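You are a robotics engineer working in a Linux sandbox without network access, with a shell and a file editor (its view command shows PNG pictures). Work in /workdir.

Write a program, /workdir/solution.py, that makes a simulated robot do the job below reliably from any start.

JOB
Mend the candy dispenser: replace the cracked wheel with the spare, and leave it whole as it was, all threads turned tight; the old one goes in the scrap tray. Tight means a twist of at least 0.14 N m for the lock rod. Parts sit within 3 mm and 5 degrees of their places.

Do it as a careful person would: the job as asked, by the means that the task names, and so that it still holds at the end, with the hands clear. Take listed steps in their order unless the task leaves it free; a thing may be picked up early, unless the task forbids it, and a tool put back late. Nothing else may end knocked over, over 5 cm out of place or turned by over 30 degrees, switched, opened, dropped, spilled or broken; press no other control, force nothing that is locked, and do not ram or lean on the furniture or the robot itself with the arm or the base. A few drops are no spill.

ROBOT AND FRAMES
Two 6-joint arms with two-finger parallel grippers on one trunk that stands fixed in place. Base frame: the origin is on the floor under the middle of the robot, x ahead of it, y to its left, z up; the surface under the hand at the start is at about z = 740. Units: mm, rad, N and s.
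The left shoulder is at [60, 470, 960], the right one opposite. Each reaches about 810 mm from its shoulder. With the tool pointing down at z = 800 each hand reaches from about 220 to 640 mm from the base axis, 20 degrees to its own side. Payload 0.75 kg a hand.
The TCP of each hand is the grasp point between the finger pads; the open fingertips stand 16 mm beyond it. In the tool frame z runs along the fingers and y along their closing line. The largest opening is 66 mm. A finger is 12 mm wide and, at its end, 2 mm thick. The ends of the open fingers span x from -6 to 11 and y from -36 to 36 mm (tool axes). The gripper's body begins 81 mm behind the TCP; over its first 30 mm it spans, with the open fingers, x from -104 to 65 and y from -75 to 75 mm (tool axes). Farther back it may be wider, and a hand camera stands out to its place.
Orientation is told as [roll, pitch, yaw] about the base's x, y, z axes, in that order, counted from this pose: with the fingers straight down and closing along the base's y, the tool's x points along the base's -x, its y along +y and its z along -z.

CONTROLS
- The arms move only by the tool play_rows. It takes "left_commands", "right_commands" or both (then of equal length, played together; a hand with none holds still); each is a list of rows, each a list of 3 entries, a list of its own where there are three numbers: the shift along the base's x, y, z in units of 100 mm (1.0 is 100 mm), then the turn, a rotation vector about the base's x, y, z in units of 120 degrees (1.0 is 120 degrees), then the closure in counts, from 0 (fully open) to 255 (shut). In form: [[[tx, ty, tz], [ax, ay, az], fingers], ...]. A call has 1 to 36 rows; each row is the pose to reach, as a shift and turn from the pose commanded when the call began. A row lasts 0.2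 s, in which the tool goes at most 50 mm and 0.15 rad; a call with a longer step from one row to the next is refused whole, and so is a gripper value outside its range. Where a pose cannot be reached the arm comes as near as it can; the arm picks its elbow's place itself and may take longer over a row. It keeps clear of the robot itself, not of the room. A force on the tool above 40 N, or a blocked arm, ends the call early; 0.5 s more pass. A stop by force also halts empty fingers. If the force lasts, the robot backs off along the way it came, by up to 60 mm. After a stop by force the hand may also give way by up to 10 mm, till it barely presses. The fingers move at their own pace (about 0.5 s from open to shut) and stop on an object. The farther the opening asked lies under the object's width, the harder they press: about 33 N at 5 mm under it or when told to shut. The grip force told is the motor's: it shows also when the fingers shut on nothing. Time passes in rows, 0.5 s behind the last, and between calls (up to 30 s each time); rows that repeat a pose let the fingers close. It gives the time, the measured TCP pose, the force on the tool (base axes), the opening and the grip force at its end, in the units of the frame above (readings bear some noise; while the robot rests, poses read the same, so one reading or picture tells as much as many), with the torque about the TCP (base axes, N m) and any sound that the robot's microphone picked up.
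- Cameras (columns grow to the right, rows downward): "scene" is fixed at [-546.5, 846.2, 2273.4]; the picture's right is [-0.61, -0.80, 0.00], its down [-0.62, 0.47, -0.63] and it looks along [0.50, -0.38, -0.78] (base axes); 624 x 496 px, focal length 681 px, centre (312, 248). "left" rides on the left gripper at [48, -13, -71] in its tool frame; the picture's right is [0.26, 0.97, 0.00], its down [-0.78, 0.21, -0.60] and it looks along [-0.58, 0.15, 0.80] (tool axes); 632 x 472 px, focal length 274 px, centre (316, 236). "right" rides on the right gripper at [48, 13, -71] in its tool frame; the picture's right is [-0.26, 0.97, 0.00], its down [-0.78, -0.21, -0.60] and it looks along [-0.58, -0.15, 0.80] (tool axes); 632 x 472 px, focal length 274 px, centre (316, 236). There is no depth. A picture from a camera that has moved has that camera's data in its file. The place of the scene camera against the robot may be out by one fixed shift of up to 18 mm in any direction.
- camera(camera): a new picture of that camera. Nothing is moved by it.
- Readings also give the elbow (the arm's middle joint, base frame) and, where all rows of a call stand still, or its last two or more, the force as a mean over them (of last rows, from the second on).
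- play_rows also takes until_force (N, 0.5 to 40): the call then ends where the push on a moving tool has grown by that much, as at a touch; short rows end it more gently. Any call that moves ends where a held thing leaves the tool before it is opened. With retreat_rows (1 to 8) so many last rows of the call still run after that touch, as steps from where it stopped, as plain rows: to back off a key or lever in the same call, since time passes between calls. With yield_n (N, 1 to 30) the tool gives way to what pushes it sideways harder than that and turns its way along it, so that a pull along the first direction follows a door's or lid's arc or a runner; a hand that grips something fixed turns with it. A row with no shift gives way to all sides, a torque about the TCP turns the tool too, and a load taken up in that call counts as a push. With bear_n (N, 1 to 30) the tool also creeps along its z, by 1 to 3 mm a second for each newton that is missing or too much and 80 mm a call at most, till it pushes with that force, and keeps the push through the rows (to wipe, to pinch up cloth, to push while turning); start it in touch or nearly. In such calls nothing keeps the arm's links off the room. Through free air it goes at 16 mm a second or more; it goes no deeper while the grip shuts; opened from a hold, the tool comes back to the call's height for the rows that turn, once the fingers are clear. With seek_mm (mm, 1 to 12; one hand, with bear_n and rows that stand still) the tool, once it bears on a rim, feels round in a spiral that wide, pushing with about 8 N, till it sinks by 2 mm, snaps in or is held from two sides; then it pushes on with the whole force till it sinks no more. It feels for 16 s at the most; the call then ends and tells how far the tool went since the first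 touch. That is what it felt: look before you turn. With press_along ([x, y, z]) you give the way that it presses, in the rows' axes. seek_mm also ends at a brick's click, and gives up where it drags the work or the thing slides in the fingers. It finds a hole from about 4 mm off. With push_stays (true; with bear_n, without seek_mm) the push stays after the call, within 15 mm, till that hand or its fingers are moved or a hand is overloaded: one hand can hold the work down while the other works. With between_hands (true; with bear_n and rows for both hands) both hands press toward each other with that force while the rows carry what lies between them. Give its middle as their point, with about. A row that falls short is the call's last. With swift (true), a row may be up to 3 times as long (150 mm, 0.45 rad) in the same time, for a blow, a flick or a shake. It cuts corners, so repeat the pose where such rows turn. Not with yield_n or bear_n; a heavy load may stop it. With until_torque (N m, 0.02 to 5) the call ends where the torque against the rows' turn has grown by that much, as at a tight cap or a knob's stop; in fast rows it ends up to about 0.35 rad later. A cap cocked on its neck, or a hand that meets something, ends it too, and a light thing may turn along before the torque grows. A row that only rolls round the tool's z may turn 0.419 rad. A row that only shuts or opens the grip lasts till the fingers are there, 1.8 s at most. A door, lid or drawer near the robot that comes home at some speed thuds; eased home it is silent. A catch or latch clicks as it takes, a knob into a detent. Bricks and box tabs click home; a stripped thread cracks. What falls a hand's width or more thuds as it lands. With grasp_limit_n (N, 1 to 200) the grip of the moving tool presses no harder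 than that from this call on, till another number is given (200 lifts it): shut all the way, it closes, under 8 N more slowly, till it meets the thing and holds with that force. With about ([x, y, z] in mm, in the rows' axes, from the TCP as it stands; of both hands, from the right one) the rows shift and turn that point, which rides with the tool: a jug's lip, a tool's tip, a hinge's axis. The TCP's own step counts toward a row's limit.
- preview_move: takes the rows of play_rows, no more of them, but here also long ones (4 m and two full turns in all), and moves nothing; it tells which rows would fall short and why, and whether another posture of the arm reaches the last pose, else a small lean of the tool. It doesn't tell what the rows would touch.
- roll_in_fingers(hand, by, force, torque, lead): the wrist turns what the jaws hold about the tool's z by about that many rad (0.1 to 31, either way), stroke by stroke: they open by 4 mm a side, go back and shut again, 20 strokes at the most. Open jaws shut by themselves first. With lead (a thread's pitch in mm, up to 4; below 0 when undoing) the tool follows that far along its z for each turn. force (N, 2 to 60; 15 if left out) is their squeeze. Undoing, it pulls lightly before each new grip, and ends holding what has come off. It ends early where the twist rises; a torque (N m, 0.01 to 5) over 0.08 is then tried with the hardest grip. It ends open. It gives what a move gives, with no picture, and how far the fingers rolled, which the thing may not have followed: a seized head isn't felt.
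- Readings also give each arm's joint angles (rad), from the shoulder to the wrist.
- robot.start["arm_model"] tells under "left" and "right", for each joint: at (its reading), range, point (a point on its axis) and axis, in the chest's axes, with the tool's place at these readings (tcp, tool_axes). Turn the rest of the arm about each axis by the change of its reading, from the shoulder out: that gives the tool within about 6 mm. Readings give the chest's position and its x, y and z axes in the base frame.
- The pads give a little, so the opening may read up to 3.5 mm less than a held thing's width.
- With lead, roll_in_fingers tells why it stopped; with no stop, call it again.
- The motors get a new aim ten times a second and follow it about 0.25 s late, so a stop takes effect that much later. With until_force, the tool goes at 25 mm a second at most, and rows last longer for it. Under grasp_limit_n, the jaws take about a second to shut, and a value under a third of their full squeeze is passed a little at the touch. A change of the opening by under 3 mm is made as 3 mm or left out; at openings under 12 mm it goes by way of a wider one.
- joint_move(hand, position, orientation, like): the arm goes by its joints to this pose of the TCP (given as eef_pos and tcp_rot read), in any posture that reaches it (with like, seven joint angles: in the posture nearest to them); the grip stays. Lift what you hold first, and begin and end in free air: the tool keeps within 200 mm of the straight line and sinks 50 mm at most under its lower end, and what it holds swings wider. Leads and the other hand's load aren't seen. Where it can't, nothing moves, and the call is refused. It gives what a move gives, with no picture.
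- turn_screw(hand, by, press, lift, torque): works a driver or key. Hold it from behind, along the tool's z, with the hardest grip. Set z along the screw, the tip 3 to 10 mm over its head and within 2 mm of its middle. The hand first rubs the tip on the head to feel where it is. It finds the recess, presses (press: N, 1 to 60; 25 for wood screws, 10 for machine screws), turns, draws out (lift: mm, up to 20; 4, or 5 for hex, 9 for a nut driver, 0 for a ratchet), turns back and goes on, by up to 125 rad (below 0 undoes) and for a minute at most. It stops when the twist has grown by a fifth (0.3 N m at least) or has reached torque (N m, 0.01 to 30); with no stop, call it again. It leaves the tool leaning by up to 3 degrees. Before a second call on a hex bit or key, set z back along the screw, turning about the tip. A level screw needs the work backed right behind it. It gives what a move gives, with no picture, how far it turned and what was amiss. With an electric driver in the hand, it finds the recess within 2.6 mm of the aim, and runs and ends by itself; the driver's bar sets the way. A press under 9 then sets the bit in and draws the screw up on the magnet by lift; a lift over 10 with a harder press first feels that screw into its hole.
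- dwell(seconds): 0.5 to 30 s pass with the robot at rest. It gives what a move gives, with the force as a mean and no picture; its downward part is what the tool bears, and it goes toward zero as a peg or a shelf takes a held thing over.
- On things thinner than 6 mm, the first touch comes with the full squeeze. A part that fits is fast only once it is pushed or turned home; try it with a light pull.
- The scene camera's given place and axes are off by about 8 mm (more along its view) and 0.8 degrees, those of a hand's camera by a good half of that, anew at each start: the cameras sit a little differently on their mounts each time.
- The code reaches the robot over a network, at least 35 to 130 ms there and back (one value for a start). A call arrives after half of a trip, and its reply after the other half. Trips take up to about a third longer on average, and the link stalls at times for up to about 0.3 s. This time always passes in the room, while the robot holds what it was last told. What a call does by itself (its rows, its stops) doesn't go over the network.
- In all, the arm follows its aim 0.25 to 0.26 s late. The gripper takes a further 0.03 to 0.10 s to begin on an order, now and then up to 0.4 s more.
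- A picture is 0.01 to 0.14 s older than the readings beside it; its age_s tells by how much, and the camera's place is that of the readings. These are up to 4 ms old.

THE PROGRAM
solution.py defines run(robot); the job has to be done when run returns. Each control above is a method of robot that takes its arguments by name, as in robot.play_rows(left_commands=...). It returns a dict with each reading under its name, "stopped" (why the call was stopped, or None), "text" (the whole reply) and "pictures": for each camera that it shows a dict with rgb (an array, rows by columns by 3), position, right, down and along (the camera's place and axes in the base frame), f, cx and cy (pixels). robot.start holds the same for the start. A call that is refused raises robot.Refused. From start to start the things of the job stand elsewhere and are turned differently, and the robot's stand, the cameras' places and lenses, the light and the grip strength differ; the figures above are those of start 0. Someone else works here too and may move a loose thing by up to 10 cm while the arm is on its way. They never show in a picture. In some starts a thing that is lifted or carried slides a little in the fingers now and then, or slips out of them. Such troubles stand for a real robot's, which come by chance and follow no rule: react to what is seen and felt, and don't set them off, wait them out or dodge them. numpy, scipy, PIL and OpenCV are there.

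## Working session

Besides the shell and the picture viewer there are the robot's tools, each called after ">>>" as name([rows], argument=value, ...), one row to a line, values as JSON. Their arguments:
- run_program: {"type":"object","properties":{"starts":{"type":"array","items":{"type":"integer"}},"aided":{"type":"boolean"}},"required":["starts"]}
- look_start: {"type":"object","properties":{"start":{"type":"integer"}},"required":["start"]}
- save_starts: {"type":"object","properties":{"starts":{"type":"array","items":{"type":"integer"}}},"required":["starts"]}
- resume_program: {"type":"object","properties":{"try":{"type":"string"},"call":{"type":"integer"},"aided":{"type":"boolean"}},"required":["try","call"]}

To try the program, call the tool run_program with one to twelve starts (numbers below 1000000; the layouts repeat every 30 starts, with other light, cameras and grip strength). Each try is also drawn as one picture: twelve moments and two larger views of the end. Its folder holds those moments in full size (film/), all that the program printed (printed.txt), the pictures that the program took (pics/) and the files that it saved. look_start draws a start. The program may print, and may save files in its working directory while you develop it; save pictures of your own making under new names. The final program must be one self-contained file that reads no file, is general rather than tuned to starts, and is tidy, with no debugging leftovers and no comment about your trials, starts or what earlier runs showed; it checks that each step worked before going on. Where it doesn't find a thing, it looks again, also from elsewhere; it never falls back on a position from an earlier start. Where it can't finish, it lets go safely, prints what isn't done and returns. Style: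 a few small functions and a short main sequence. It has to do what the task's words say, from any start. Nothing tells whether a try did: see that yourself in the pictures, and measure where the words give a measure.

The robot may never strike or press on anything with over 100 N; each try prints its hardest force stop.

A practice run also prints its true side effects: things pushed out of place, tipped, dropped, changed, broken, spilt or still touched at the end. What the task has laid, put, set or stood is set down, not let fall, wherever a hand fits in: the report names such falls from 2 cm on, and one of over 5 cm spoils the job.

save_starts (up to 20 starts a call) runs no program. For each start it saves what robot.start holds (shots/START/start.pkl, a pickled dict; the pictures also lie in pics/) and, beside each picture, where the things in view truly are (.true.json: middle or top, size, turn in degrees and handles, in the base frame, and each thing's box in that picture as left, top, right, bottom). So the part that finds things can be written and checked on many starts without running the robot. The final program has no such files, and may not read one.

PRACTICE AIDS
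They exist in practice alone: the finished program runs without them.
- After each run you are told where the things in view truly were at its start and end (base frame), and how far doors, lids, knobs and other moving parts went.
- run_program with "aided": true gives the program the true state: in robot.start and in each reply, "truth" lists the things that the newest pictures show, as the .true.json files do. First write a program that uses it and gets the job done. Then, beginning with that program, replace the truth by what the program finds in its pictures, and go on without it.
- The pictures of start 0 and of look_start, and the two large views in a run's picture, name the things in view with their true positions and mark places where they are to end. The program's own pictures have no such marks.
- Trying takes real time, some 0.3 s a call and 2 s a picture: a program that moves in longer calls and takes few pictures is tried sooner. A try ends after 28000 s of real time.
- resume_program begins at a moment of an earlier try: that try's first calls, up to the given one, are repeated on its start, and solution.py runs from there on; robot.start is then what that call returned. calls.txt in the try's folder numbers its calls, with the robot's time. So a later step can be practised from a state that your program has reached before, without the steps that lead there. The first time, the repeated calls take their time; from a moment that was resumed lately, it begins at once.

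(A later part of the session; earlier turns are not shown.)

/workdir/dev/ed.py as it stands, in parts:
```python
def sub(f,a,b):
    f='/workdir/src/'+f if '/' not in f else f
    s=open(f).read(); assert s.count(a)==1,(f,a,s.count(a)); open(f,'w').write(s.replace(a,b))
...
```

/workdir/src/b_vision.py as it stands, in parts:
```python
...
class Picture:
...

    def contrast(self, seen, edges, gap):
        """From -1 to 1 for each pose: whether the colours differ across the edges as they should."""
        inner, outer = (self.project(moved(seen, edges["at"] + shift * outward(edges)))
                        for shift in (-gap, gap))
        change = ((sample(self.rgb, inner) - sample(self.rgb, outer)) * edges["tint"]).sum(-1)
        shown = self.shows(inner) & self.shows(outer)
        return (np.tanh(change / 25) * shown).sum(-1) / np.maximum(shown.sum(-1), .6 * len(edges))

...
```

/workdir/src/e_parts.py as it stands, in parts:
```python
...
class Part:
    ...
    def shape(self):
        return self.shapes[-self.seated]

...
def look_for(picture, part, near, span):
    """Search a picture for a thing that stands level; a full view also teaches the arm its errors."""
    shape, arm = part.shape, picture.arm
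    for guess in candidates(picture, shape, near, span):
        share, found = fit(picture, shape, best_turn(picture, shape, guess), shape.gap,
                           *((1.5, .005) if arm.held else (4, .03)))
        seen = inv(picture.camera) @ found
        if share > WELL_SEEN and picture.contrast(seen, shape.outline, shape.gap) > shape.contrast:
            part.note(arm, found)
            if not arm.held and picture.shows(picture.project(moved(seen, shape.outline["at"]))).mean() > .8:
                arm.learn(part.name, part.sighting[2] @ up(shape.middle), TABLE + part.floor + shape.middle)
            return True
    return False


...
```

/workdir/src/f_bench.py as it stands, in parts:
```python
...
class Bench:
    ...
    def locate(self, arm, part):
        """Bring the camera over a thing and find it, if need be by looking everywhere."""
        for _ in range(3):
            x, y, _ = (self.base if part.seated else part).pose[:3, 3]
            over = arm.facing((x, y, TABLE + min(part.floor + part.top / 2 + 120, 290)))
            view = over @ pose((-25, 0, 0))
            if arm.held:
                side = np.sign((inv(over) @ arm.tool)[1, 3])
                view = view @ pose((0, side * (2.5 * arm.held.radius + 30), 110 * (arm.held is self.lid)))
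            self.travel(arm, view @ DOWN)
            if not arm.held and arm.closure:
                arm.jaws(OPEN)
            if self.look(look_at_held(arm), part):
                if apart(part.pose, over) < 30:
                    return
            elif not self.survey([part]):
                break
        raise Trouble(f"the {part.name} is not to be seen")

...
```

```bash
cd /workdir && cat src/g_*.py; cat dev/mk.sh dev/wrap.py dev/ed.py dev/lg.sh
```

```text
# ---------------------------------------------------------------- handling the parts

LEANS = (0, .3, .6)


def plan(bench, arm, part, places, costs=0):
    """The grip and the place that take an arm least effort, or None if it reaches none."""
    upright = part.seated or places[0, 2, 3] > TABLE + 20
    grips = part.grips(LEANS[:1] if upright else LEANS)
    taking = bench.effort(arm, part.pose @ grips, part)
    handy = np.argsort(taking)[:24]
    total = bench.effort(arm, places[:, None] @ grips[handy], part) + taking[handy] + np.c_[costs]
    place, grip = np.unravel_index(total.argmin(), total.shape)
    return (grips[handy[grip]], places[place]) if np.isfinite(total.min()) else None


def table_places(bench, arm, part, handover):
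    """Where an arm may set a part down: handy for the other arm, or else out of its way."""
    other, = set(bench.arms) - {arm}
    spots, costs = bench.free_spots(part)
    costs += norm((spots - part.pose[:3, 3])[:, :2], axis=1) / 100
    if handover:
        shared = norm((spots[:, None] - [arm.shoulder, other.shoulder])[..., :2], axis=2).max(1) < 720
        spots, costs = spots[shared], costs[shared]
        costs += bench.effort(other, pose(spots)[:, None] @ part.grips(LEANS), part).min(1)
    else:
        costs += np.maximum(800 - norm((spots - other.shoulder)[:, :2], axis=1), 0) / 20
    if not len(spots):
        raise Trouble(f"there is no room for the {part.name}")
    best = np.argsort(costs)[:150]
    turns = spin(yaw_of(part.pose) + np.radians(np.arange(-120, 121, 30)))
    return (pose(spots[best])[:, None] @ turns).reshape(-1, 4, 4), np.repeat(costs[best], len(turns))


def pick(bench, arm, part, grip):
    """Grip a part after a last close look, and lift it a little."""
    bench.travel(arm, part.pose @ grip @ part.hover)
    before = part.pose
    if not bench.look(arm.picture(), part, span=20) or apart(part.pose, before) > 15:
        raise Trouble(f"the {part.name} is no longer where it was")
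    if part.seated and not part.first_seen:
        part.first_seen = part.sighting
    arm.jaws(part.width + 20)
    descend(arm, part.pose @ grip, 1.5)
    where = part.pose
    arm.jaws(0)
    if abs(arm.width - part.width) > 2.5:
        release(arm, part)
        raise Trouble(f"the fingers missed the {part.name}")
    part.note(arm, where)
    arm.held = part
    if part.seated and part is bench.lid:
        start = arm.tool
        arm.move(up(15) @ start, stride=8, touching=True)
        if (arm.tool - start)[2, 3] < 8:
            arm.move(start, touching=True)
            release(arm, part)
            raise Trouble("the rod still holds the lid")
    part.floor = 0


def descend(arm, goal, within):
    """Come down to a pose, anew from a little above while the soft joints miss it."""
    if (arm.tool - goal)[2, 3] > 50:
        arm.move(goal @ up(-35), stride=20)
    for _ in range(5):
        arm.move(goal, stride=8)
        if apart(arm.tool, goal) < within:
            return
        arm.move(goal @ up(-15))
    arm.move(goal, stride=8)


def lower(arm, goal, beyond=2):
    """Take the hand straight down; tells whether nothing stopped it on the way."""
    arm.move(up(-beyond) @ goal, stride=6, touching=True)
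    return (arm.tool - goal)[2, 3] < 2.5


def release(arm, part):
    part.note(arm, arm.tool @ part.sighting[2] if arm.held else part.pose)
    arm.held = None
    arm.jaws(part.width + 20)
    arm.move(arm.tool @ part.hover)


def set_down(bench, arm, place):
    part = arm.held
    bench.travel(arm, up(30) @ place @ inv(part.sighting[2]))
    look_at_held(arm)
    lower(arm, place @ inv(part.sighting[2]))
    part.floor = round(place[2, 3] - TABLE)
    release(arm, part)


def set_aside(bench, part, arm=None, handover=False):
    arm = arm or bench.worker
    bench.locate(arm, part)
    way = plan(bench, arm, part, *table_places(bench, arm, part, handover))
    if not way:
        raise Trouble(f"the {part.name} is out of reach")
    pick(bench, arm, part, way[0])
    set_down(bench, arm, way[1])


def fetch(bench, arm, part, places):
    """Take up a part so that it can go to one of some places; the other arm passes it if need be."""
    if not plan(bench, arm, part, places):
        other, = set(bench.arms) - {arm}
        set_aside(bench, part, other, handover=True)
    bench.locate(arm, part)
    way = plan(bench, arm, part, places)
    if not way:
        raise Trouble(f"the {part.name} is out of reach")
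    pick(bench, arm, part, way[0])
    return way[1]


def scrap(bench, part):
    arm = bench.nearest_arm(bench.tray.pose)
    if part.seated and arm is not bench.worker:
        set_aside(bench, part, handover=True)
    place = fetch(bench, arm, part, bench.tray.upright @ up(4) @ spin(np.radians(np.arange(0, 360, 15))))
    bench.locate(arm, bench.tray)
    set_down(bench, arm, pose(bench.tray.upright[:3, 3]) @ up(4) @ spin(yaw_of(place)))


def seat_of(bench, part):
    """Where a part belongs in the dispenser, turned as little as may be from how it lies."""
    turn = yaw_of(pose_of(part.first_seen)) - yaw_of(part.pose)
    period = part.shape.period or 2 * pi
    return (pose(bench.base.upright[:3, 3]) @ up(part.seat)
            @ spin(yaw_of(part.pose) + (turn + period / 2) % period - period / 2))


def enter(bench, arm, place):
    """Bring a held part over the dispenser, line it up by sight and feel that it starts in."""
    part = arm.held
    if part is bench.lid:
        bench.locate(arm, bench.base)
    for _ in range(5):
        bench.travel(arm, pose(bench.base.upright[:3, 3]) @ up(part.seat + part.entry + 18)
                     @ spin(yaw_of(place)) @ inv(part.sighting[2]))
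        picture, marker = look_at_held(arm), bench.marker
        if part is not bench.lid:
            share, found = fit(picture, marker.shape, marker.over(bench.base.upright), 3, 1.5, .005)
            if share < .6:
                bench.locate(arm, bench.base)
                continue
            bench.base.note(arm, marker.over(found @ up(marker.shape.middle)) @ up(-marker.floor))
        goal = seat_of(bench, part) @ inv(part.sighting[2])
        descend(arm, up(part.entry + 3) @ goal, 1)
        if lower(arm, up(max(part.entry - 7, 0)) @ goal):
            return
        arm.move(up(part.entry + 18) @ goal)
    raise Trouble(f"the {part.name} does not go in")


def put_back(bench, part):
    arm = bench.worker
    if part.seated:
        bench.locate(arm, part)
        if sits_home(bench, part):
            return
    started = part.seated and part.shape.period
    turns = spin(np.arange(0, 6.2, part.shape.period or 2 * pi)[:1 if started else None])
    place = fetch(bench, arm, part, seat_of(bench, part) @ turns)
    if not started:
        enter(bench, arm, place)
    lower(arm, seat_of(bench, part) @ inv(part.sighting[2]))
    part.floor = part.seat
    release(arm, part)
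    bench.locate(arm, part)
    if not sits_home(bench, part):
        raise Trouble(f"the {part.name} does not sit right")


def sits_home(bench, part):
    off = inv(seat_of(bench, part)) @ part.pose
    return (abs(off[2, 3]) < 2.2 and tilt_of(off) < radians(2)
            and (not part.shape.period or abs(yaw_of(off)) < radians(2)))


def recover(bench, trouble):
    """After a mishap, get the hand empty and clear, and find out where its part has got to."""
    arm = bench.busy
    part = arm.held
    if part and "left the tool" not in str(trouble):
        arm.move(up(20) @ arm.tool)
        part.note(arm, arm.tool @ part.sighting[2])
        places, costs = table_places(bench, arm, part, False)
        set_down(bench, arm, places[np.argmin(costs + bench.effort(arm, places @ inv(part.sighting[2]), part))])
        return
    if part:
        release(arm, part)
    else:
        arm.jaws(min(arm.width + 20, OPEN))
        arm.move(arm.tool @ up(-40))
    arm.jump(arm.drawn_in(up(max(960 - arm.tool[2, 3], 10)) @ arm.tool))
    if part and apart(part.pose, bench.base.pose) < 15:
        part.floor = part.seat
        arm.jaws(OPEN)
        if not bench.look(arm.picture(), part):
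            part.floor = 0


def persist(step, bench, *parts):
    """Do a step, anew after each mishap."""
    trouble = None
    for _ in range(6):
        try:
            if trouble:
                recover(bench, trouble)
            return step(bench, *parts)
        except Trouble as mishap:
            trouble = mishap
            if 'to be seen' in str(trouble): raise
    raise trouble


# ---------------------------------------------------------------- the lock rod

STROKE = 1.5 * pi


def reach_for_knob(bench, arm):
    """Set the open fingers round the knob; tells how far it stands above the lid."""
    bench.locate(arm, bench.lid)
    bench.travel(arm, arm.facing(bench.lid.upright[:3, 3]) @ up(85) @ DOWN)
    picture = arm.picture()
    bench.look(picture, bench.lid, span=20)
    top = bench.lid.pose @ up(28)
    share, knob = max((fit(picture, KNOB, top @ up(rise), .3, 2, .005) for rise in (0, 3, 6)), key=itemgetter(0))
    if share < WELL_SEEN:
        raise Trouble("the knob is not to be seen")
    flats = (yaw_of(knob) - yaw_of(arm.tool)) % (pi / 4) - pi / 8
    grip = pose(knob[:3, 3]) @ up(19) @ spin(yaw_of(arm.tool) + pi + flats) @ DOWN
    arm.jaws(48)
    descend(arm, grip, 1)
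    return (knob - top)[2, 3]


def stroke(arm, angle, **options):
    """Wind the wrist back by whole flats, grip the knob, turn it and let go."""
    arm.twist(round((-angle / 2 - arm.joints[5]) / (pi / 4)) * pi / 4)
    arm.jaws(0, relax=False)
    stopped = arm.twist(angle, sink=angle / (2 * pi), **options)
    arm.jaws(48, relax=False)
    return stopped


def undo_rod(bench):
    arm = bench.worker
    rise = reach_for_knob(bench, arm)
    for _ in range(9 if rise < 3 else 4):
        stroke(arm, -STROKE)
    arm.move(up(35) @ arm.tool)


def tighten_rod(bench):
    arm = bench.worker
    rise = reach_for_knob(bench, arm)
    for _ in range(6):
        stroke(arm, STROKE)
    for _ in range(4):
        arm.twist(round((-STROKE / 2 - arm.joints[5]) / (pi / 4)) * pi / 4)
        arm.jaws(0, relax=False)
        for _ in range(47):
            arm.twist(.1 if arm.torque < .15 else .03)
            if arm.torque > .3:
                break
        tight = arm.torque > .3
        arm.jaws(48, relax=False)
        if tight:
            break
    arm.move(up(35) @ arm.tool)
    reach_for_knob(bench, arm)
    arm.move(up(35) @ arm.tool)


def run(robot):
    bench = Bench(robot)
    bench.survey([bench.lid, bench.spare, bench.tray])
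    persist(undo_rod, bench)
    for part in bench.lid, bench.globe, bench.disc:
        persist(set_aside, bench, part)
    persist(scrap, bench, bench.cracked)
    bench.spare.first_seen = bench.cracked.first_seen
    for part in bench.spare, bench.disc, bench.globe, bench.lid:
        persist(put_back, bench, part)
    persist(tighten_rod, bench)
    bench.travel(bench.busy, bench.lookouts(bench.busy)[0])
#!/bin/bash
cd /workdir; cat src/[a-z]_*.py > solution.py; [ "$1" = final ] || cat dev/wrap.py >> solution.py; python3 -m py_compile solution.py && wc -l solution.py


# ==== DEBUG WRAPPER (development only) ====
import pickle as _pk, time as _tm, traceback as _tb, functools as _ft, sys as _sys
np.set_printoptions(precision=1, suppress=True, linewidth=200)
_S = dict(n=0, clock=0, depth=0, pic=-1, truth={}, quiet=0)
_L = open('log.txt', 'w')
def _say(*a): print(f"{_S['n']:3d} {_S['clock']:6.1f}", ' ' * _S['depth'], *a, file=_L, flush=True)
def _f(W): return f'{W[:3,3]}{np.degrees(W[:2,2])}y{np.degrees(yaw_of(W if W[2,2]>0 else W@DOWN)):.1f}'
def _r(x):
    if isinstance(x, np.ndarray): return _f(x) if x.shape == (4, 4) else f'<{len(x)}>' if x.size > 8 else str(x)
    if isinstance(x, (tuple, list, set)): return '(' + ' '.join(_r(v) for v in x) + ')' if len(x) < 5 else f'<{len(x)}>'
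    if isinstance(x, float): return f'{x:.2f}'
    if isinstance(x, Shape): return next((k for k, v in globals().items() if v is x), ('DISC_' if x.period > 6 else 'WHEEL_') + next(k for k in 'RED WHITE GREY BRIGHT GLASS YELLOW PLAIN'.split() if (globals()[k] == x.outline['tint'][0]).all() or k == 'PLAIN'))
    if isinstance(x, (Bench, Picture)): return ''
    return getattr(x, 'name', getattr(x, '__name__', str(x)))
class _Robot:
    def __init__(s, r): s.r = r; s.start = r.start; s.Refused = r.Refused
    def __getattr__(s, k):
        if k.startswith('__'): raise AttributeError(k)
        def call(**kw):
            rep = getattr(s.r, k)(**kw); _S['n'] += 1; _S['clock'] = rep.get('clock', _S['clock'])
            if rep.get('stopped'): _say('STOPPED', rep['stopped'])
            for key in rep:
                if 'sound' in key or 'hear' in key: _say('SOUND', rep[key])
            for t in rep.get('truth', []) or []:
                if 'centre' in t:
                    v = np.r_[t['centre'], t['yaw'], t['tilt']]; o = _S['truth'].get(t['name'])
                    if o is None or np.abs(o - v).max() > .5: _say('TRUE', t['name'], v)
                    _S['truth'][t['name']] = v
            return rep
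        return call
def _trace(owner, name, after=None, head=True):
    g = globals() if owner is None else None
    fn = g.get(name) if g else getattr(owner, name, None)
    if fn is None: return
    @_ft.wraps(fn)
    def w(*a, **k):
        if head: _say(name, *[_r(x) for x in a], k or ''); _S['depth'] += 1
        try: out = fn(*a, **k)
        except Trouble as e:
            if not hasattr(e, 'said'): e.said = 1; _say('TROUBLE', e)
            raise
        finally: _S['depth'] -= head
        if after: after(out, *a, **k)
        elif out is not None: _say(name, '->', _r(out))
        return out
    if g: g[name] = w
    else: setattr(owner, name, w)
def _pic(p, arm):
    _S['pic'] += 1; p.n = _S['pic']
    cv2.imwrite(f'p{p.n:03d}.png', p.raw[..., ::-1])
    _pk.dump(dict(camera=p.camera, tool=arm.tool, mount=arm.mount, width=arm.width, f=p.focal, c=p.centre, arm=arm.name, joints=arm.joints, error=arm.error, truth=dict(_S['truth'])), open(f'p{p.n:03d}.pk', 'wb'))
    _say(f'PIC {p.n}', arm.name, _f(arm.tool), 'err', np.degrees(arm.error[1:6]), f'{arm.error[6]:.1f}')
def _fit(out, p, sh, g, *a, **k):
    _pk.dump((getattr(p, 'n', -1), _r(sh), inv(p.camera) @ g, inv(p.camera) @ out[1], out[0], a), open('fits.pk', 'ab'))
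    if out[0] > .45 or _sys._getframe(2).f_code.co_name != 'look_for': _say(' fit', _r(sh), _r(out), 'd', (out[1] - g)[:3, 3], 'c%.2f' % p.contrast(inv(p.camera) @ out[1], sh.outline, sh.gap))
_trace(Picture, '__init__', lambda o, p, d, *a: setattr(p, 'raw', d['rgb']), False)
_trace(Arm, 'picture', _pic, False)
_trace(None, 'fit', _fit, False)
_trace(Arm, 'follow', lambda o, a, path, touching=False: _say('go', len(path), _f(a.tool), 'miss', (a.tool - path[-1])[:3, 3]), False)
_trace(Arm, 'jaws', lambda o, a, w, **k: _say('jaws', w, a.width, _f(a.tool)), False)
_trace(Arm, 'twist', lambda o, a, ang, *b, **k: _say(f'twist {ang:.2f} at {a.joints[5]:.3f} mz {a.torque} w {a.width}', _f(a.tool)), False)
for _n in 'survey locate'.split(): _trace(Bench, _n)
for _n in 'plan pick set_down set_aside fetch scrap put_back reach_for_knob undo_rod tighten_rod recover enter sits_home snug turn_over stand_up'.split(): _trace(None, _n)
_run = run
def run(robot):
    t = _tm.process_time()
    try: _run(_Robot(robot))
    except Exception: _say(_tb.format_exc()); print(_tb.format_exc().splitlines()[-1])
    _say('END cpu', _tm.process_time() - t)
def sub(f,a,b):
    f='/workdir/src/'+f if '/' not in f else f
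    s=open(f).read(); assert s.count(a)==1,(f,a,s.count(a)); open(f,'w').write(s.replace(a,b))
def between(f,a,b,new):
    f='/workdir/src/'+f if '/' not in f else f
    s=open(f).read(); assert s.count(a)==1,(f,a,s.count(a)); i=s.index(a); j=s.index(b,i+1) if b else len(s); open(f,'w').write(s[:i]+new+s[j:])
#!/bin/bash
# lg.sh run from to [exclude-regex]
awk -v a=$2 -v b=$3 '$1+0>=a && $1+0<=b' /workdir/runs/$1/log.txt | grep -Ev "${4:-^$}" | sed 's/candy dispenser //; s/  */ /g; s/\[ /[/g' | cut -c1-150
```

```bash
cd /workdir && python3 - <<'E'
import sys; sys.path.insert(0,'dev')
from ed import *
sub('b_vision.py','def contrast(self, seen, edges, gap):','def contrast(self, seen, edges, gap, least=.6):')
sub('b_vision.py','np.maximum(shown.sum(-1), .6 * len(edges))','np.maximum(shown.sum(-1), least * len(edges))')
sub('e_parts.py','picture.contrast(seen, shape.outline, shape.gap) > shape.contrast:','picture.contrast(seen, shape.outline, shape.gap, .3 if arm.held else .6) > shape.contrast:')
sub('f_bench.py','side * (2.5 * arm.held.radius + 30)','side * (2 * arm.held.radius + part.radius - 15)')
E
dev/mk.sh
```

```text
1124 solution.py
```

>>> run_program(starts=[4,13], aided=true)

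```text
start 4: the program ran to its end; ended at 663 s after 343 calls; force stops 0; side effects: none; picture: runs/030_start4/film.png
truly, at the start (base frame, mm): candy dispenser base middle [348.0, 181.0, 802.0], turned -70.0 degrees; spare middle [279.0, 16.0, 751.0], turned -80.0 degrees; brush disc middle [358.0, 185.0, 843.0], turned -70.0 degrees; candy dispenser globe middle [358.0, 185.0, 876.0], turned -70.0 degrees; candy dispenser lid middle [358.0, 185.0, 926.0], turned -70.0 degrees; lock rod middle [358.0, 185.0, 908.0], turned -70.0 degrees; cracked wheel middle [358.0, 185.0, 821.0], turned -70.0 degrees; scrap tray top [481.0, -207.0, 744.0], turned -64.0 degrees; scrap tray middle [481.0, -207.0, 753.0], turned -64.0 degrees
truly, at the end (base frame, mm): candy dispenser base middle [348.0, 184.0, 802.0], turned -71.0 degrees; spare middle [358.0, 187.0, 821.0], turned -71.0 degrees; brush disc middle [358.0, 188.0, 843.0], turned -71.0 degrees; candy dispenser globe middle [358.0, 187.0, 876.0], turned -67.0 degrees; candy dispenser lid middle [357.0, 188.0, 926.0], turned -79.0 degrees; lock rod middle [358.0, 188.0, 908.0], turned -35.0 degrees; cracked wheel middle [497.0, -211.0, 755.0], turned -93.0 degrees; scrap tray top [481.0, -207.0, 744.0], turned -64.0 degrees

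start 13: the program ran to its end; ended at 313 s after 159 calls; force stops 0; side effects: none; picture: runs/030_start13/film.png
truly, at the start (base frame, mm): candy dispenser base middle [327.0, 176.0, 802.0], turned -98.0 degrees; spare middle [310.0, -113.0, 751.0], turned -127.0 degrees; brush disc middle [338.0, 174.0, 843.0], turned -98.0 degrees; candy dispenser globe middle [338.0, 174.0, 876.0], turned -98.0 degrees; candy dispenser lid middle [338.0, 174.0, 926.0], turned -98.0 degrees; lock rod middle [338.0, 174.0, 908.0], turned -98.0 degrees; cracked wheel middle [338.0, 174.0, 821.0], turned -98.0 degrees; scrap tray top [478.0, -278.0, 744.0], turned -61.0 degrees; scrap tray middle [478.0, -278.0, 753.0], turned -61.0 degrees
truly, at the end (base frame, mm): candy dispenser base middle [329.0, 185.0, 802.0], turned -97.0 degrees; spare middle [310.0, -113.0, 751.0], turned -127.0 degrees; candy dispenser globe middle [339.0, 184.0, 876.0], turned -51.0 degrees; candy dispenser lid middle [340.0, 183.0, 926.0], turned 0.0 degrees; lock rod middle [339.0, 184.0, 912.0], turned 81.0 degrees; scrap tray top [478.0, -278.0, 744.0], turned -61.0 degrees; leaflet middle [729.0, 215.0, 873.0], turned -82.0 degrees; scrap tray middle [478.0, -278.0, 753.0], turned -61.0 degrees
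<run_path>.Trouble: the rod still holds the lid
```

View /workdir/runs/030_start4/film.png

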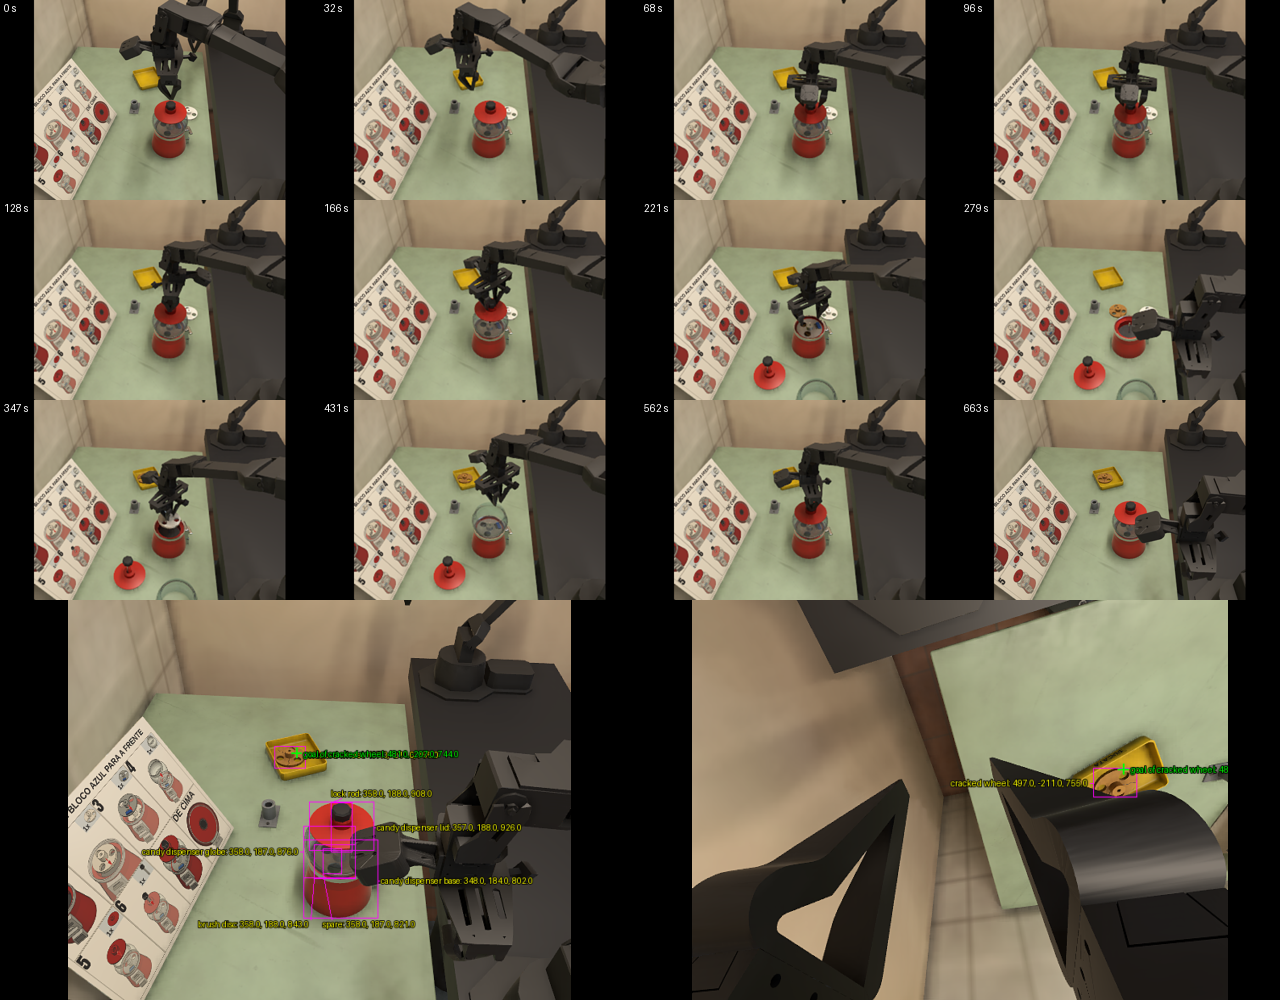

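```bash
cd /workdir && grep -n "put_back\|tighten\|TROUBLE\|STOPPED\|SOUND\|sits_home ->" runs/030_start4/log.txt; echo; dev/lg.sh 030_start13 0 75 | head -150
```

```text
282:133  312.0  put_back  spare wheel 
323:153  361.4   sits_home -> True
324:153  361.4  put_back  brush disc 
363:170  397.2   sits_home -> True
364:170  397.2  put_back  globe 
403:187  432.1   sits_home -> True
404:187  432.1  put_back  lid 
457:207  471.1   sits_home -> True
458:207  471.1  tighten_rod  

 1 1.5 TRUE base [327. 176. 802. -98. 0.]
 1 1.5 TRUE spare [310. -113. 751. -127. 0.]
 1 1.5 TRUE brush disc [338. 174. 843. -98. 0.]
 1 1.5 TRUE globe [338. 174. 876. -98. 0.]
 1 1.5 TRUE lid [338. 174. 926. -98. 0.]
 1 1.5 TRUE lock rod [338. 174. 908. -98. 0.]
 1 1.5 TRUE cracked wheel [338. 174. 821. -98. 0.]
 1 1.5 TRUE scrap tray [478. -278. 753. -61. 0.]
 2 3.5 survey (lid spare wheel scrap tray) 
 3 7.3 go 9 [420.3 -439.1 1069.7][-0.2 0. ]y-0.2 miss [0.3 0.9 -0.3]
 4 7.3 PIC 0 right [420.3 -439.1 1069.7][-0.2 0. ]y-0.2 err [0. 0. 0. 0. 0.] 0.0
 4 7.3 fit TRAY (0.88 [512.9 -291.2 737.4][0. -0.1]y25.8) d [2.9 -6.2 -2.6] c0.97
 5 11.7 go 11 [419.4 -199.9 1071.1][-0.3 -0.3]y-0.1 miss [-0.6 0.1 1.1]
 6 11.7 PIC 1 right [419.4 -199.9 1071.1][-0.3 -0.3]y-0.1 err [0. 0. 0. 0. 0.] 0.0
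 6 11.7 fit TRAY (1.00 [485.3 -279.3 740.4][-1.1 -2.1]y115.9) d [-4.7 0.7 0.4] c1.00
 7 16.1 go 9 [230.7 -159.8 1069.9][0. 0.1]y-0.1 miss [0.7 0.2 -0.1]
 8 16.1 PIC 2 right [230.7 -159.8 1069.9][0. 0.1]y-0.1 err [0.1 0.2 -0.9 1.6 0. ] -0.1
 8 16.1 fit LID (0.58 [533.2 -1.3 911.7][-1.4 -0.7]y-0.0) d [-1.8 3.7 -0.3] c0.59
 8 16.1 fit WHEEL_WHITE (0.96 [321.2 -127.1 738. ][-2.1 0.6]y-9.5) d [1.2 -2.1 -2. ] c0.96
 8 16.1 fit TRAY (0.86 [480.5 -301.7 734.4][0.5 1.2]y115.2) d [0.5 -1.7 -5.6] c1.00
 9 21.4 go 18 [230.8 -472.1 1069.7][0.2 -0.1]y0.1 miss [0.8 -2.1 -0.3]
 10 21.4 PIC 3 right [230.8 -472.1 1069.7][0.2 -0.1]y0.1 err [0.2 -0. -0.4 1.4 -1.1] 1.1
 10 21.4 fit WHEEL_WHITE (0.88 [316.8 -131.5 732. ][-0.1 1.8]y-8.4) d [1.8 3.5 -8. ] c0.59
 10 21.4 fit TRAY (0.52 [627.6 -794.1 740. ][0. 0.]y149.5) d [-2.4 -4.1 0. ] c0.20
 11 25.7 go 9 [420.1 439.2 1069.4][-0.2 0.1]y-0.0 miss [0.1 -0.8 -0.6]
 12 25.7 PIC 4 left [420.1 439.2 1069.4][-0.2 0.1]y-0.0 err [0. 0. 0. 0. 0.] 0.0
 12 25.7 fit TRAY (0.50 [511.1 718.9 740.1][-0.1 -0.1]y-177.2) d [-3.9 3.9 0.1] c0.30
 12 25.7 fit TRAY (0.47 [304.4 763.2 740.3][0.3 0.1]y92.6) d [-0.6 13.2 0.3] c0.28
 13 30.1 TRUE leaflet [729. 215. 873. -82. 0.]
 13 30.1 go 11 [420. 200.6 1070.3][-0.2 -0.1]y0.1 miss [-0. 0.6 0.3]
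 14 30.1 PIC 5 left [420. 200.6 1070.3][-0.2 -0.1]y0.1 err [0. 0. 0. 0. 0.] 0.0
 14 30.1 fit TRAY (0.52 [809.6 111.8 740.5][0. 0.]y30.4) d [14.6 6.8 0.5] c0.22
 14 30.1 fit TRAY (0.48 [691.2 414.8 740.4][-0.2 0.1]y-155.4) d [6.2 4.8 0.4] c0.24
 15 34.6 go 9 [230.5 160.1 1070.6][0.2 -0. ]y0.0 miss [0.5 0.1 0.6]
 16 34.6 PIC 6 left [230.5 160.1 1070.6][0.2 -0. ]y0.0 err [0. 0. 0. 0. 0.] 0.0
 16 34.6 fit LID (0.95 [338.5 163.5 912.6][-1.5 1.4]y0.0) d [-1.5 -1.5 0.6] c1.00
 16 34.6 fit WHEEL_WHITE (0.75 [305.2 -117.5 740.4][-0.2 0.6]y-5.9) d [0.2 2.5 0.4] c0.75
 17 40.2 go 18 [229.5 469.6 1068.4][0.2 0.1]y0.1 miss [-0.5 -0.4 -1.6]
 18 40.2 PIC 7 left [229.5 469.6 1068.4][0.2 0.1]y0.1 err [-0.1 -0. -0.6 2. 0. ] 1.1
 18 40.2 survey -> (scrap tray lid spare wheel)
 18 40.2 undo_rod 
 18 40.2 reach_for_knob left 
 18 40.2 locate left lid 
 19 46.9 go 19 [313.1 191.6 1030.9][-0. -0.3]y-48.1 miss [0.6 0.4 0.9]
 20 46.9 PIC 8 left [313.1 191.6 1030.9][-0. -0.3]y-48.1 err [-0.1 -0. -0.6 2. 0. ] 1.1
 20 46.9 fit LID (0.96 [330.1 171.3 912.8][-0.4 0.4]y-0.0) d [0.8 -1.3 0.8] c1.00
 21 49.5 go 7 [328.3 171.7 996.7][0.1 -0.1]y-47.8 miss [-0.7 -0.9 -0.3]
 22 49.5 PIC 9 left [328.3 171.7 996.7][0.1 -0.1]y-47.8 err [0. -0.1 -0.5 2.3 0.8] 1.3
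 22 49.5 fit LID (0.99 [328.9 172.7 912.3][-0. 0.2]y-0.9) d [-0.1 0.2 0.3] c1.00
 22 49.5 fit KNOB (0.98 [329.2 172.9 939.8][-0. 0.1]y-8.6) d [0.1 -0. -0.3] c0.80
 22 49.5 fit KNOB (0.98 [329.1 172.9 940. ][-0. 0.1]y-8.6) d [0. -0. -3.1] c0.80
 22 49.5 fit KNOB (1.00 [329.1 172.9 940.2][-0. 0.1]y-8.5) d [-0.1 -0. -5.9] c0.80
 23 51.0 jaws 48 48.0 [328.3 171.8 996.6][0. 0.2]y-47.9
 24 53.6 go 7 [329.9 173.7 959.9][-0.1 -0.1]y-31.4 miss [0.8 0.8 0.7]
 25 55.3 go 3 [328.6 172.7 972.7][-0.1 0.1]y-31.3 miss [-0.5 -0.2 -1.6]
 26 57.3 go 4 [330.3 173.6 956.8][-0.3 0.1]y-31.4 miss [1.2 0.7 -2.5]
 27 59.2 go 4 [328.7 173.1 973.8][-0.3 0.3]y-31.5 miss [-0.4 0.2 -0.4]
 28 61.2 go 4 [328.2 172.2 960.6][-0.4 0.3]y-31.4 miss [-0.9 -0.7 1.4]
 29 62.9 go 3 [329. 173.5 973.8][-0.5 0.4]y-31.5 miss [-0.1 0.6 -0.4]
 30 65.1 go 4 [328.4 171.8 959.6][0. 0.]y-30.9 miss [-0.6 -1.2 0.4]
 31 66.8 go 3 [329.6 172. 973.8][-0.1 0.2]y-30.9 miss [0.5 -0.9 -0.5]
 32 68.8 go 4 [329.7 172.7 958.5][-0.2 0.3]y-30.9 miss [0.6 -0.2 -0.8]
 32 68.8 reach_for_knob -> 0.13
 33 70.9 twist 2.36 at 2.039 mz 0.08 w 48.0 [329.3 173.2 956.4][-0.2 0.3]y-165.5
 34 72.5 TRUE lid [337. 174. 926. -91. 0.]
 34 72.5 jaws 0 36.0 [329.5 173.4 956.4][-0.1 0.3]y-165.9
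 35 75.7 TRUE globe [338. 174. 876. -86. 0.]
 35 75.7 TRUE lid [338. 173. 926. 179. 0.]
 35 75.7 twist -4.71 at -2.658 mz -0.06 w 36.0 [329.6 174. 956.1][-0.4 0.3]y103.8
 36 77.2 jaws 48 48.0 [329.8 174.1 956.1][-0.3 0.4]y104.1
 37 80.4 twist 4.71 at 2.043 mz 0.05 w 48.0 [330.2 174.4 956.1][-0.2 0.5]y-165.6
 38 81.9 TRUE globe [338. 175. 876. -86. 0.]
 38 81.9 TRUE lid [337. 175. 926. 179. 0.]
 38 81.9 jaws 0 36.0 [329.9 173.9 956.1][-0.2 0.5]y-165.9
 39 85.2 TRUE globe [337. 174. 876. -69. 0.]
 39 85.2 TRUE lid [338. 173. 926. 89. 0.]
 39 85.2 twist -4.71 at -2.655 mz -0.05 w 36.0 [328.8 174. 956.4][-0.5 0.5]y103.6
 40 86.7 jaws 48 48.0 [328.8 174.2 956.4][-0.4 0.5]y103.9
 41 89.9 twist 4.71 at 2.040 mz 0.04 w 48.0 [329.2 174.5 956.4][-0.4 0.5]y-165.5
 42 91.4 TRUE lid [337. 175. 926. 89. 0.]
 42 91.4 jaws 0 36.0 [328.4 173.7 956.4][-0.4 0.5]y-165.7
 43 94.6 TRUE globe [337. 174. 876. -52. 0.]
 43 94.6 TRUE lid [338. 173. 926. -1. 0.]
 43 94.6 twist -4.71 at -2.655 mz -0.04 w 36.0 [328.9 174.2 956.7][-0.5 0.5]y103.6
 44 95.9 jaws 48 48.0 [328.9 174.4 956.6][-0.5 0.5]y103.9
 45 99.0 twist 4.71 at 2.045 mz 0.06 w 48.0 [329.8 174.5 956.7][-0.3 0.5]y-165.7
 46 100.6 TRUE globe [337. 173. 876. -51. 0.]
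 46 100.6 TRUE lid [337. 174. 926. -1. 0.]
 46 100.6 jaws 0 30.5 [329.6 173.3 957.4][-0.3 0.4]y-165.8
 47 103.8 TRUE lock rod [338. 175. 909. 171. 0.]
 47 103.8 twist -4.71 at -2.655 mz -0.09 w 30.5 [329.4 173.3 957.9][-0.4 0.3]y103.5
 48 105.4 TRUE lock rod [338. 174. 909. 171. 0.]
 48 105.4 jaws 48 47.5 [329.6 173.4 957.9][-0.3 0.3]y103.6
 49 108.5 twist 4.71 at 2.046 mz 0.01 w 47.5 [329.6 174.5 957.8][-0.4 0.5]y-165.7
 50 110.1 TRUE globe [337. 174. 876. -51. 0.]
 50 110.1 TRUE lid [337. 175. 926. -1. 0.]
 50 110.1 TRUE lock rod [338. 175. 909. 171. 0.]
 50 110.1 jaws 0 30.5 [329.7 174.2 958. ][-0.4 0.5]y-165.7
 51 113.2 TRUE lock rod [338. 175. 909. 81. 0.]
 51 113.2 twist -4.71 at -2.657 mz -0.04 w 30.5 [329.6 173.4 958.4][-0.5 0.2]y103.8
 52 114.8 jaws 48 47.5 [329.8 173.5 958.4][-0.3 0.2]y103.9
 53 118.0 twist 4.71 at 2.042 mz 0.01 w 47.5 [329.8 174.3 958.2][-0.3 0.5]y-165.6
 54 119.6 jaws 0 30.5 [329.8 174.1 958.4][-0.3 0.5]y-165.7
 55 122.7 TRUE lid [337. 175. 926. 0. 0.]
 55 122.7 TRUE lock rod [338. 175. 910. -9. 0.]
 55 122.7 twist -4.71 at -2.654 mz -0.06 w 30.5 [329.3 173.2 959. ][-0.5 0.2]y103.6
 56 124.3 jaws 48 47.5 [329.5 173.4 959. ][-0.4 0.3]y103.9
 57 127.4 twist 4.71 at 2.043 mz 0.03 w 47.5 [329.8 174.5 959. ][-0.3 0.5]y-165.6
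 58 129.4 jaws 0 30.5 [329.7 174.1 959.1][-0.2 0.6]y-165.7
 59 132.5 TRUE lock rod [338. 175. 911. -99. 0.]
 59 132.5 twist -4.71 at -2.655 mz -0.07 w 30.5 [329.7 173.1 959.6][-0.5 0.2]y103.7
 60 134.0 jaws 48 47.5 [329.9 173.2 959.6][-0.4 0.3]y104.0
 61 137.2 twist 4.71 at 2.046 mz 0.03 w 47.5 [329.6 174.3 959.4][-0.4 0.6]y-165.8
 62 138.7 jaws 0 30.5 [329.8 173.8 959.5][-0.4 0.5]y-165.9
 63 141.9 TRUE lock rod [338. 175. 912. 171. 0.]
 63 141.9 twist -4.71 at -2.654 mz -0.1 w 30.5 [329.7 173.6 959.8][-0.4 0.4]y103.5
 64 143.4 jaws 48 47.5 [329.8 173.7 959.8][-0.4 0.4]y103.8
 65 146.6 twist 4.71 at 2.044 mz 0.0 w 47.5 [329.6 175.3 959.8][-0.5 0.7]y-165.6
 66 148.1 TRUE globe [337. 175. 876. -51. 0.]
 66 148.1 TRUE lid [337. 176. 926. 0. 0.]
 66 148.1 TRUE lock rod [338. 176. 912. 171. 0.]
 66 148.1 jaws 0 30.5 [329.9 174.5 959.7][-0.4 0.6]y-165.9
 67 151.2 TRUE base [328. 176. 802. -98. 0.]
 67 151.2 TRUE lock rod [338. 175. 912. 81. 0.]
 67 151.2 twist -4.71 at -2.655 mz -0.04 w 30.5 [329.5 173.6 960.1][-0.6 0.3]y103.7
 68 152.8 TRUE lid [338. 175. 926. 0. 0.]
 68 152.8 jaws 48 47.5 [329.1 174.3 960.2][-0.6 0.6]y104.1
 69 155.0 go 5 [329.5 175.3 995.3][-0.4 0.3]y104.0 miss [0.4 0.9 0.2]
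 69 155.0 set_aside lid 
 69 155.0 locate left lid 
 70 161.6 go 27 [311.5 191.7 1029.1][0.1 0.1]y-47.7 miss [-0.8 0.3 -0.9]
 71 162.9 jaws 66.0 66.0 [312.1 191.2 1029.2][0.2 -0.1]y-48.0
 72 162.9 TRUE brush disc [338. 176. 843. -98. 0.]
 72 162.9 PIC 10 left [312.1 191.2 1029.2][0.2 -0.1]y-48.0 err [0.1 -0.1 -0.4 2.4 0.9] 1.4
 72 162.9 fit LID (0.96 [329.2 174.1 912.2][-0.1 0. ]y-0.9) d [0.1 1.2 0.2] c1.00
 72 162.9 plan left lid <1350> <1350> 
 72 162.9 plan -> ([2.1 -2.1 34. ][0. -0.]y-45.0 [460. 320. 740.][0. 0.]y29.0)
 72 162.9 pick left lid [2.1 -2.1 34. ][0. -0.]y-45.0 
 73 165.8 go 6 [332.8 172.5 1049.7][0.1 -0.1]y-46.4 miss [1.9 0.5 1.5]
 74 165.8 PIC 11 left [332.8 172.5 1049.7][0.1 -0.1]y-46.4 err [0.1 -0.1 -0.5 2.4 1. ] 1.5
 74 165.8 fit LID (0.97 [329.3 174. 912.2][-0. 0.]y-1.0) d [0.3 -0.2 0.2] c1.00
 75 167.2 jaws 56.7 57.0 [333.2 172.6 1049.7][0.1 -0.1]y-46.3
 File "solution.py", line 1122, in run
 try: _run(_Robot(robot))
 ~~~~^^^^^^^^^^^^^^^
 File "solution.py", line 1047, in run
 persist(set_aside, bench, part)
 ~~~~~~~^^^^^^^^^^^^^^^^^^^^^^^^
 File "solution.py", line 979, in persist
 raise trouble
```

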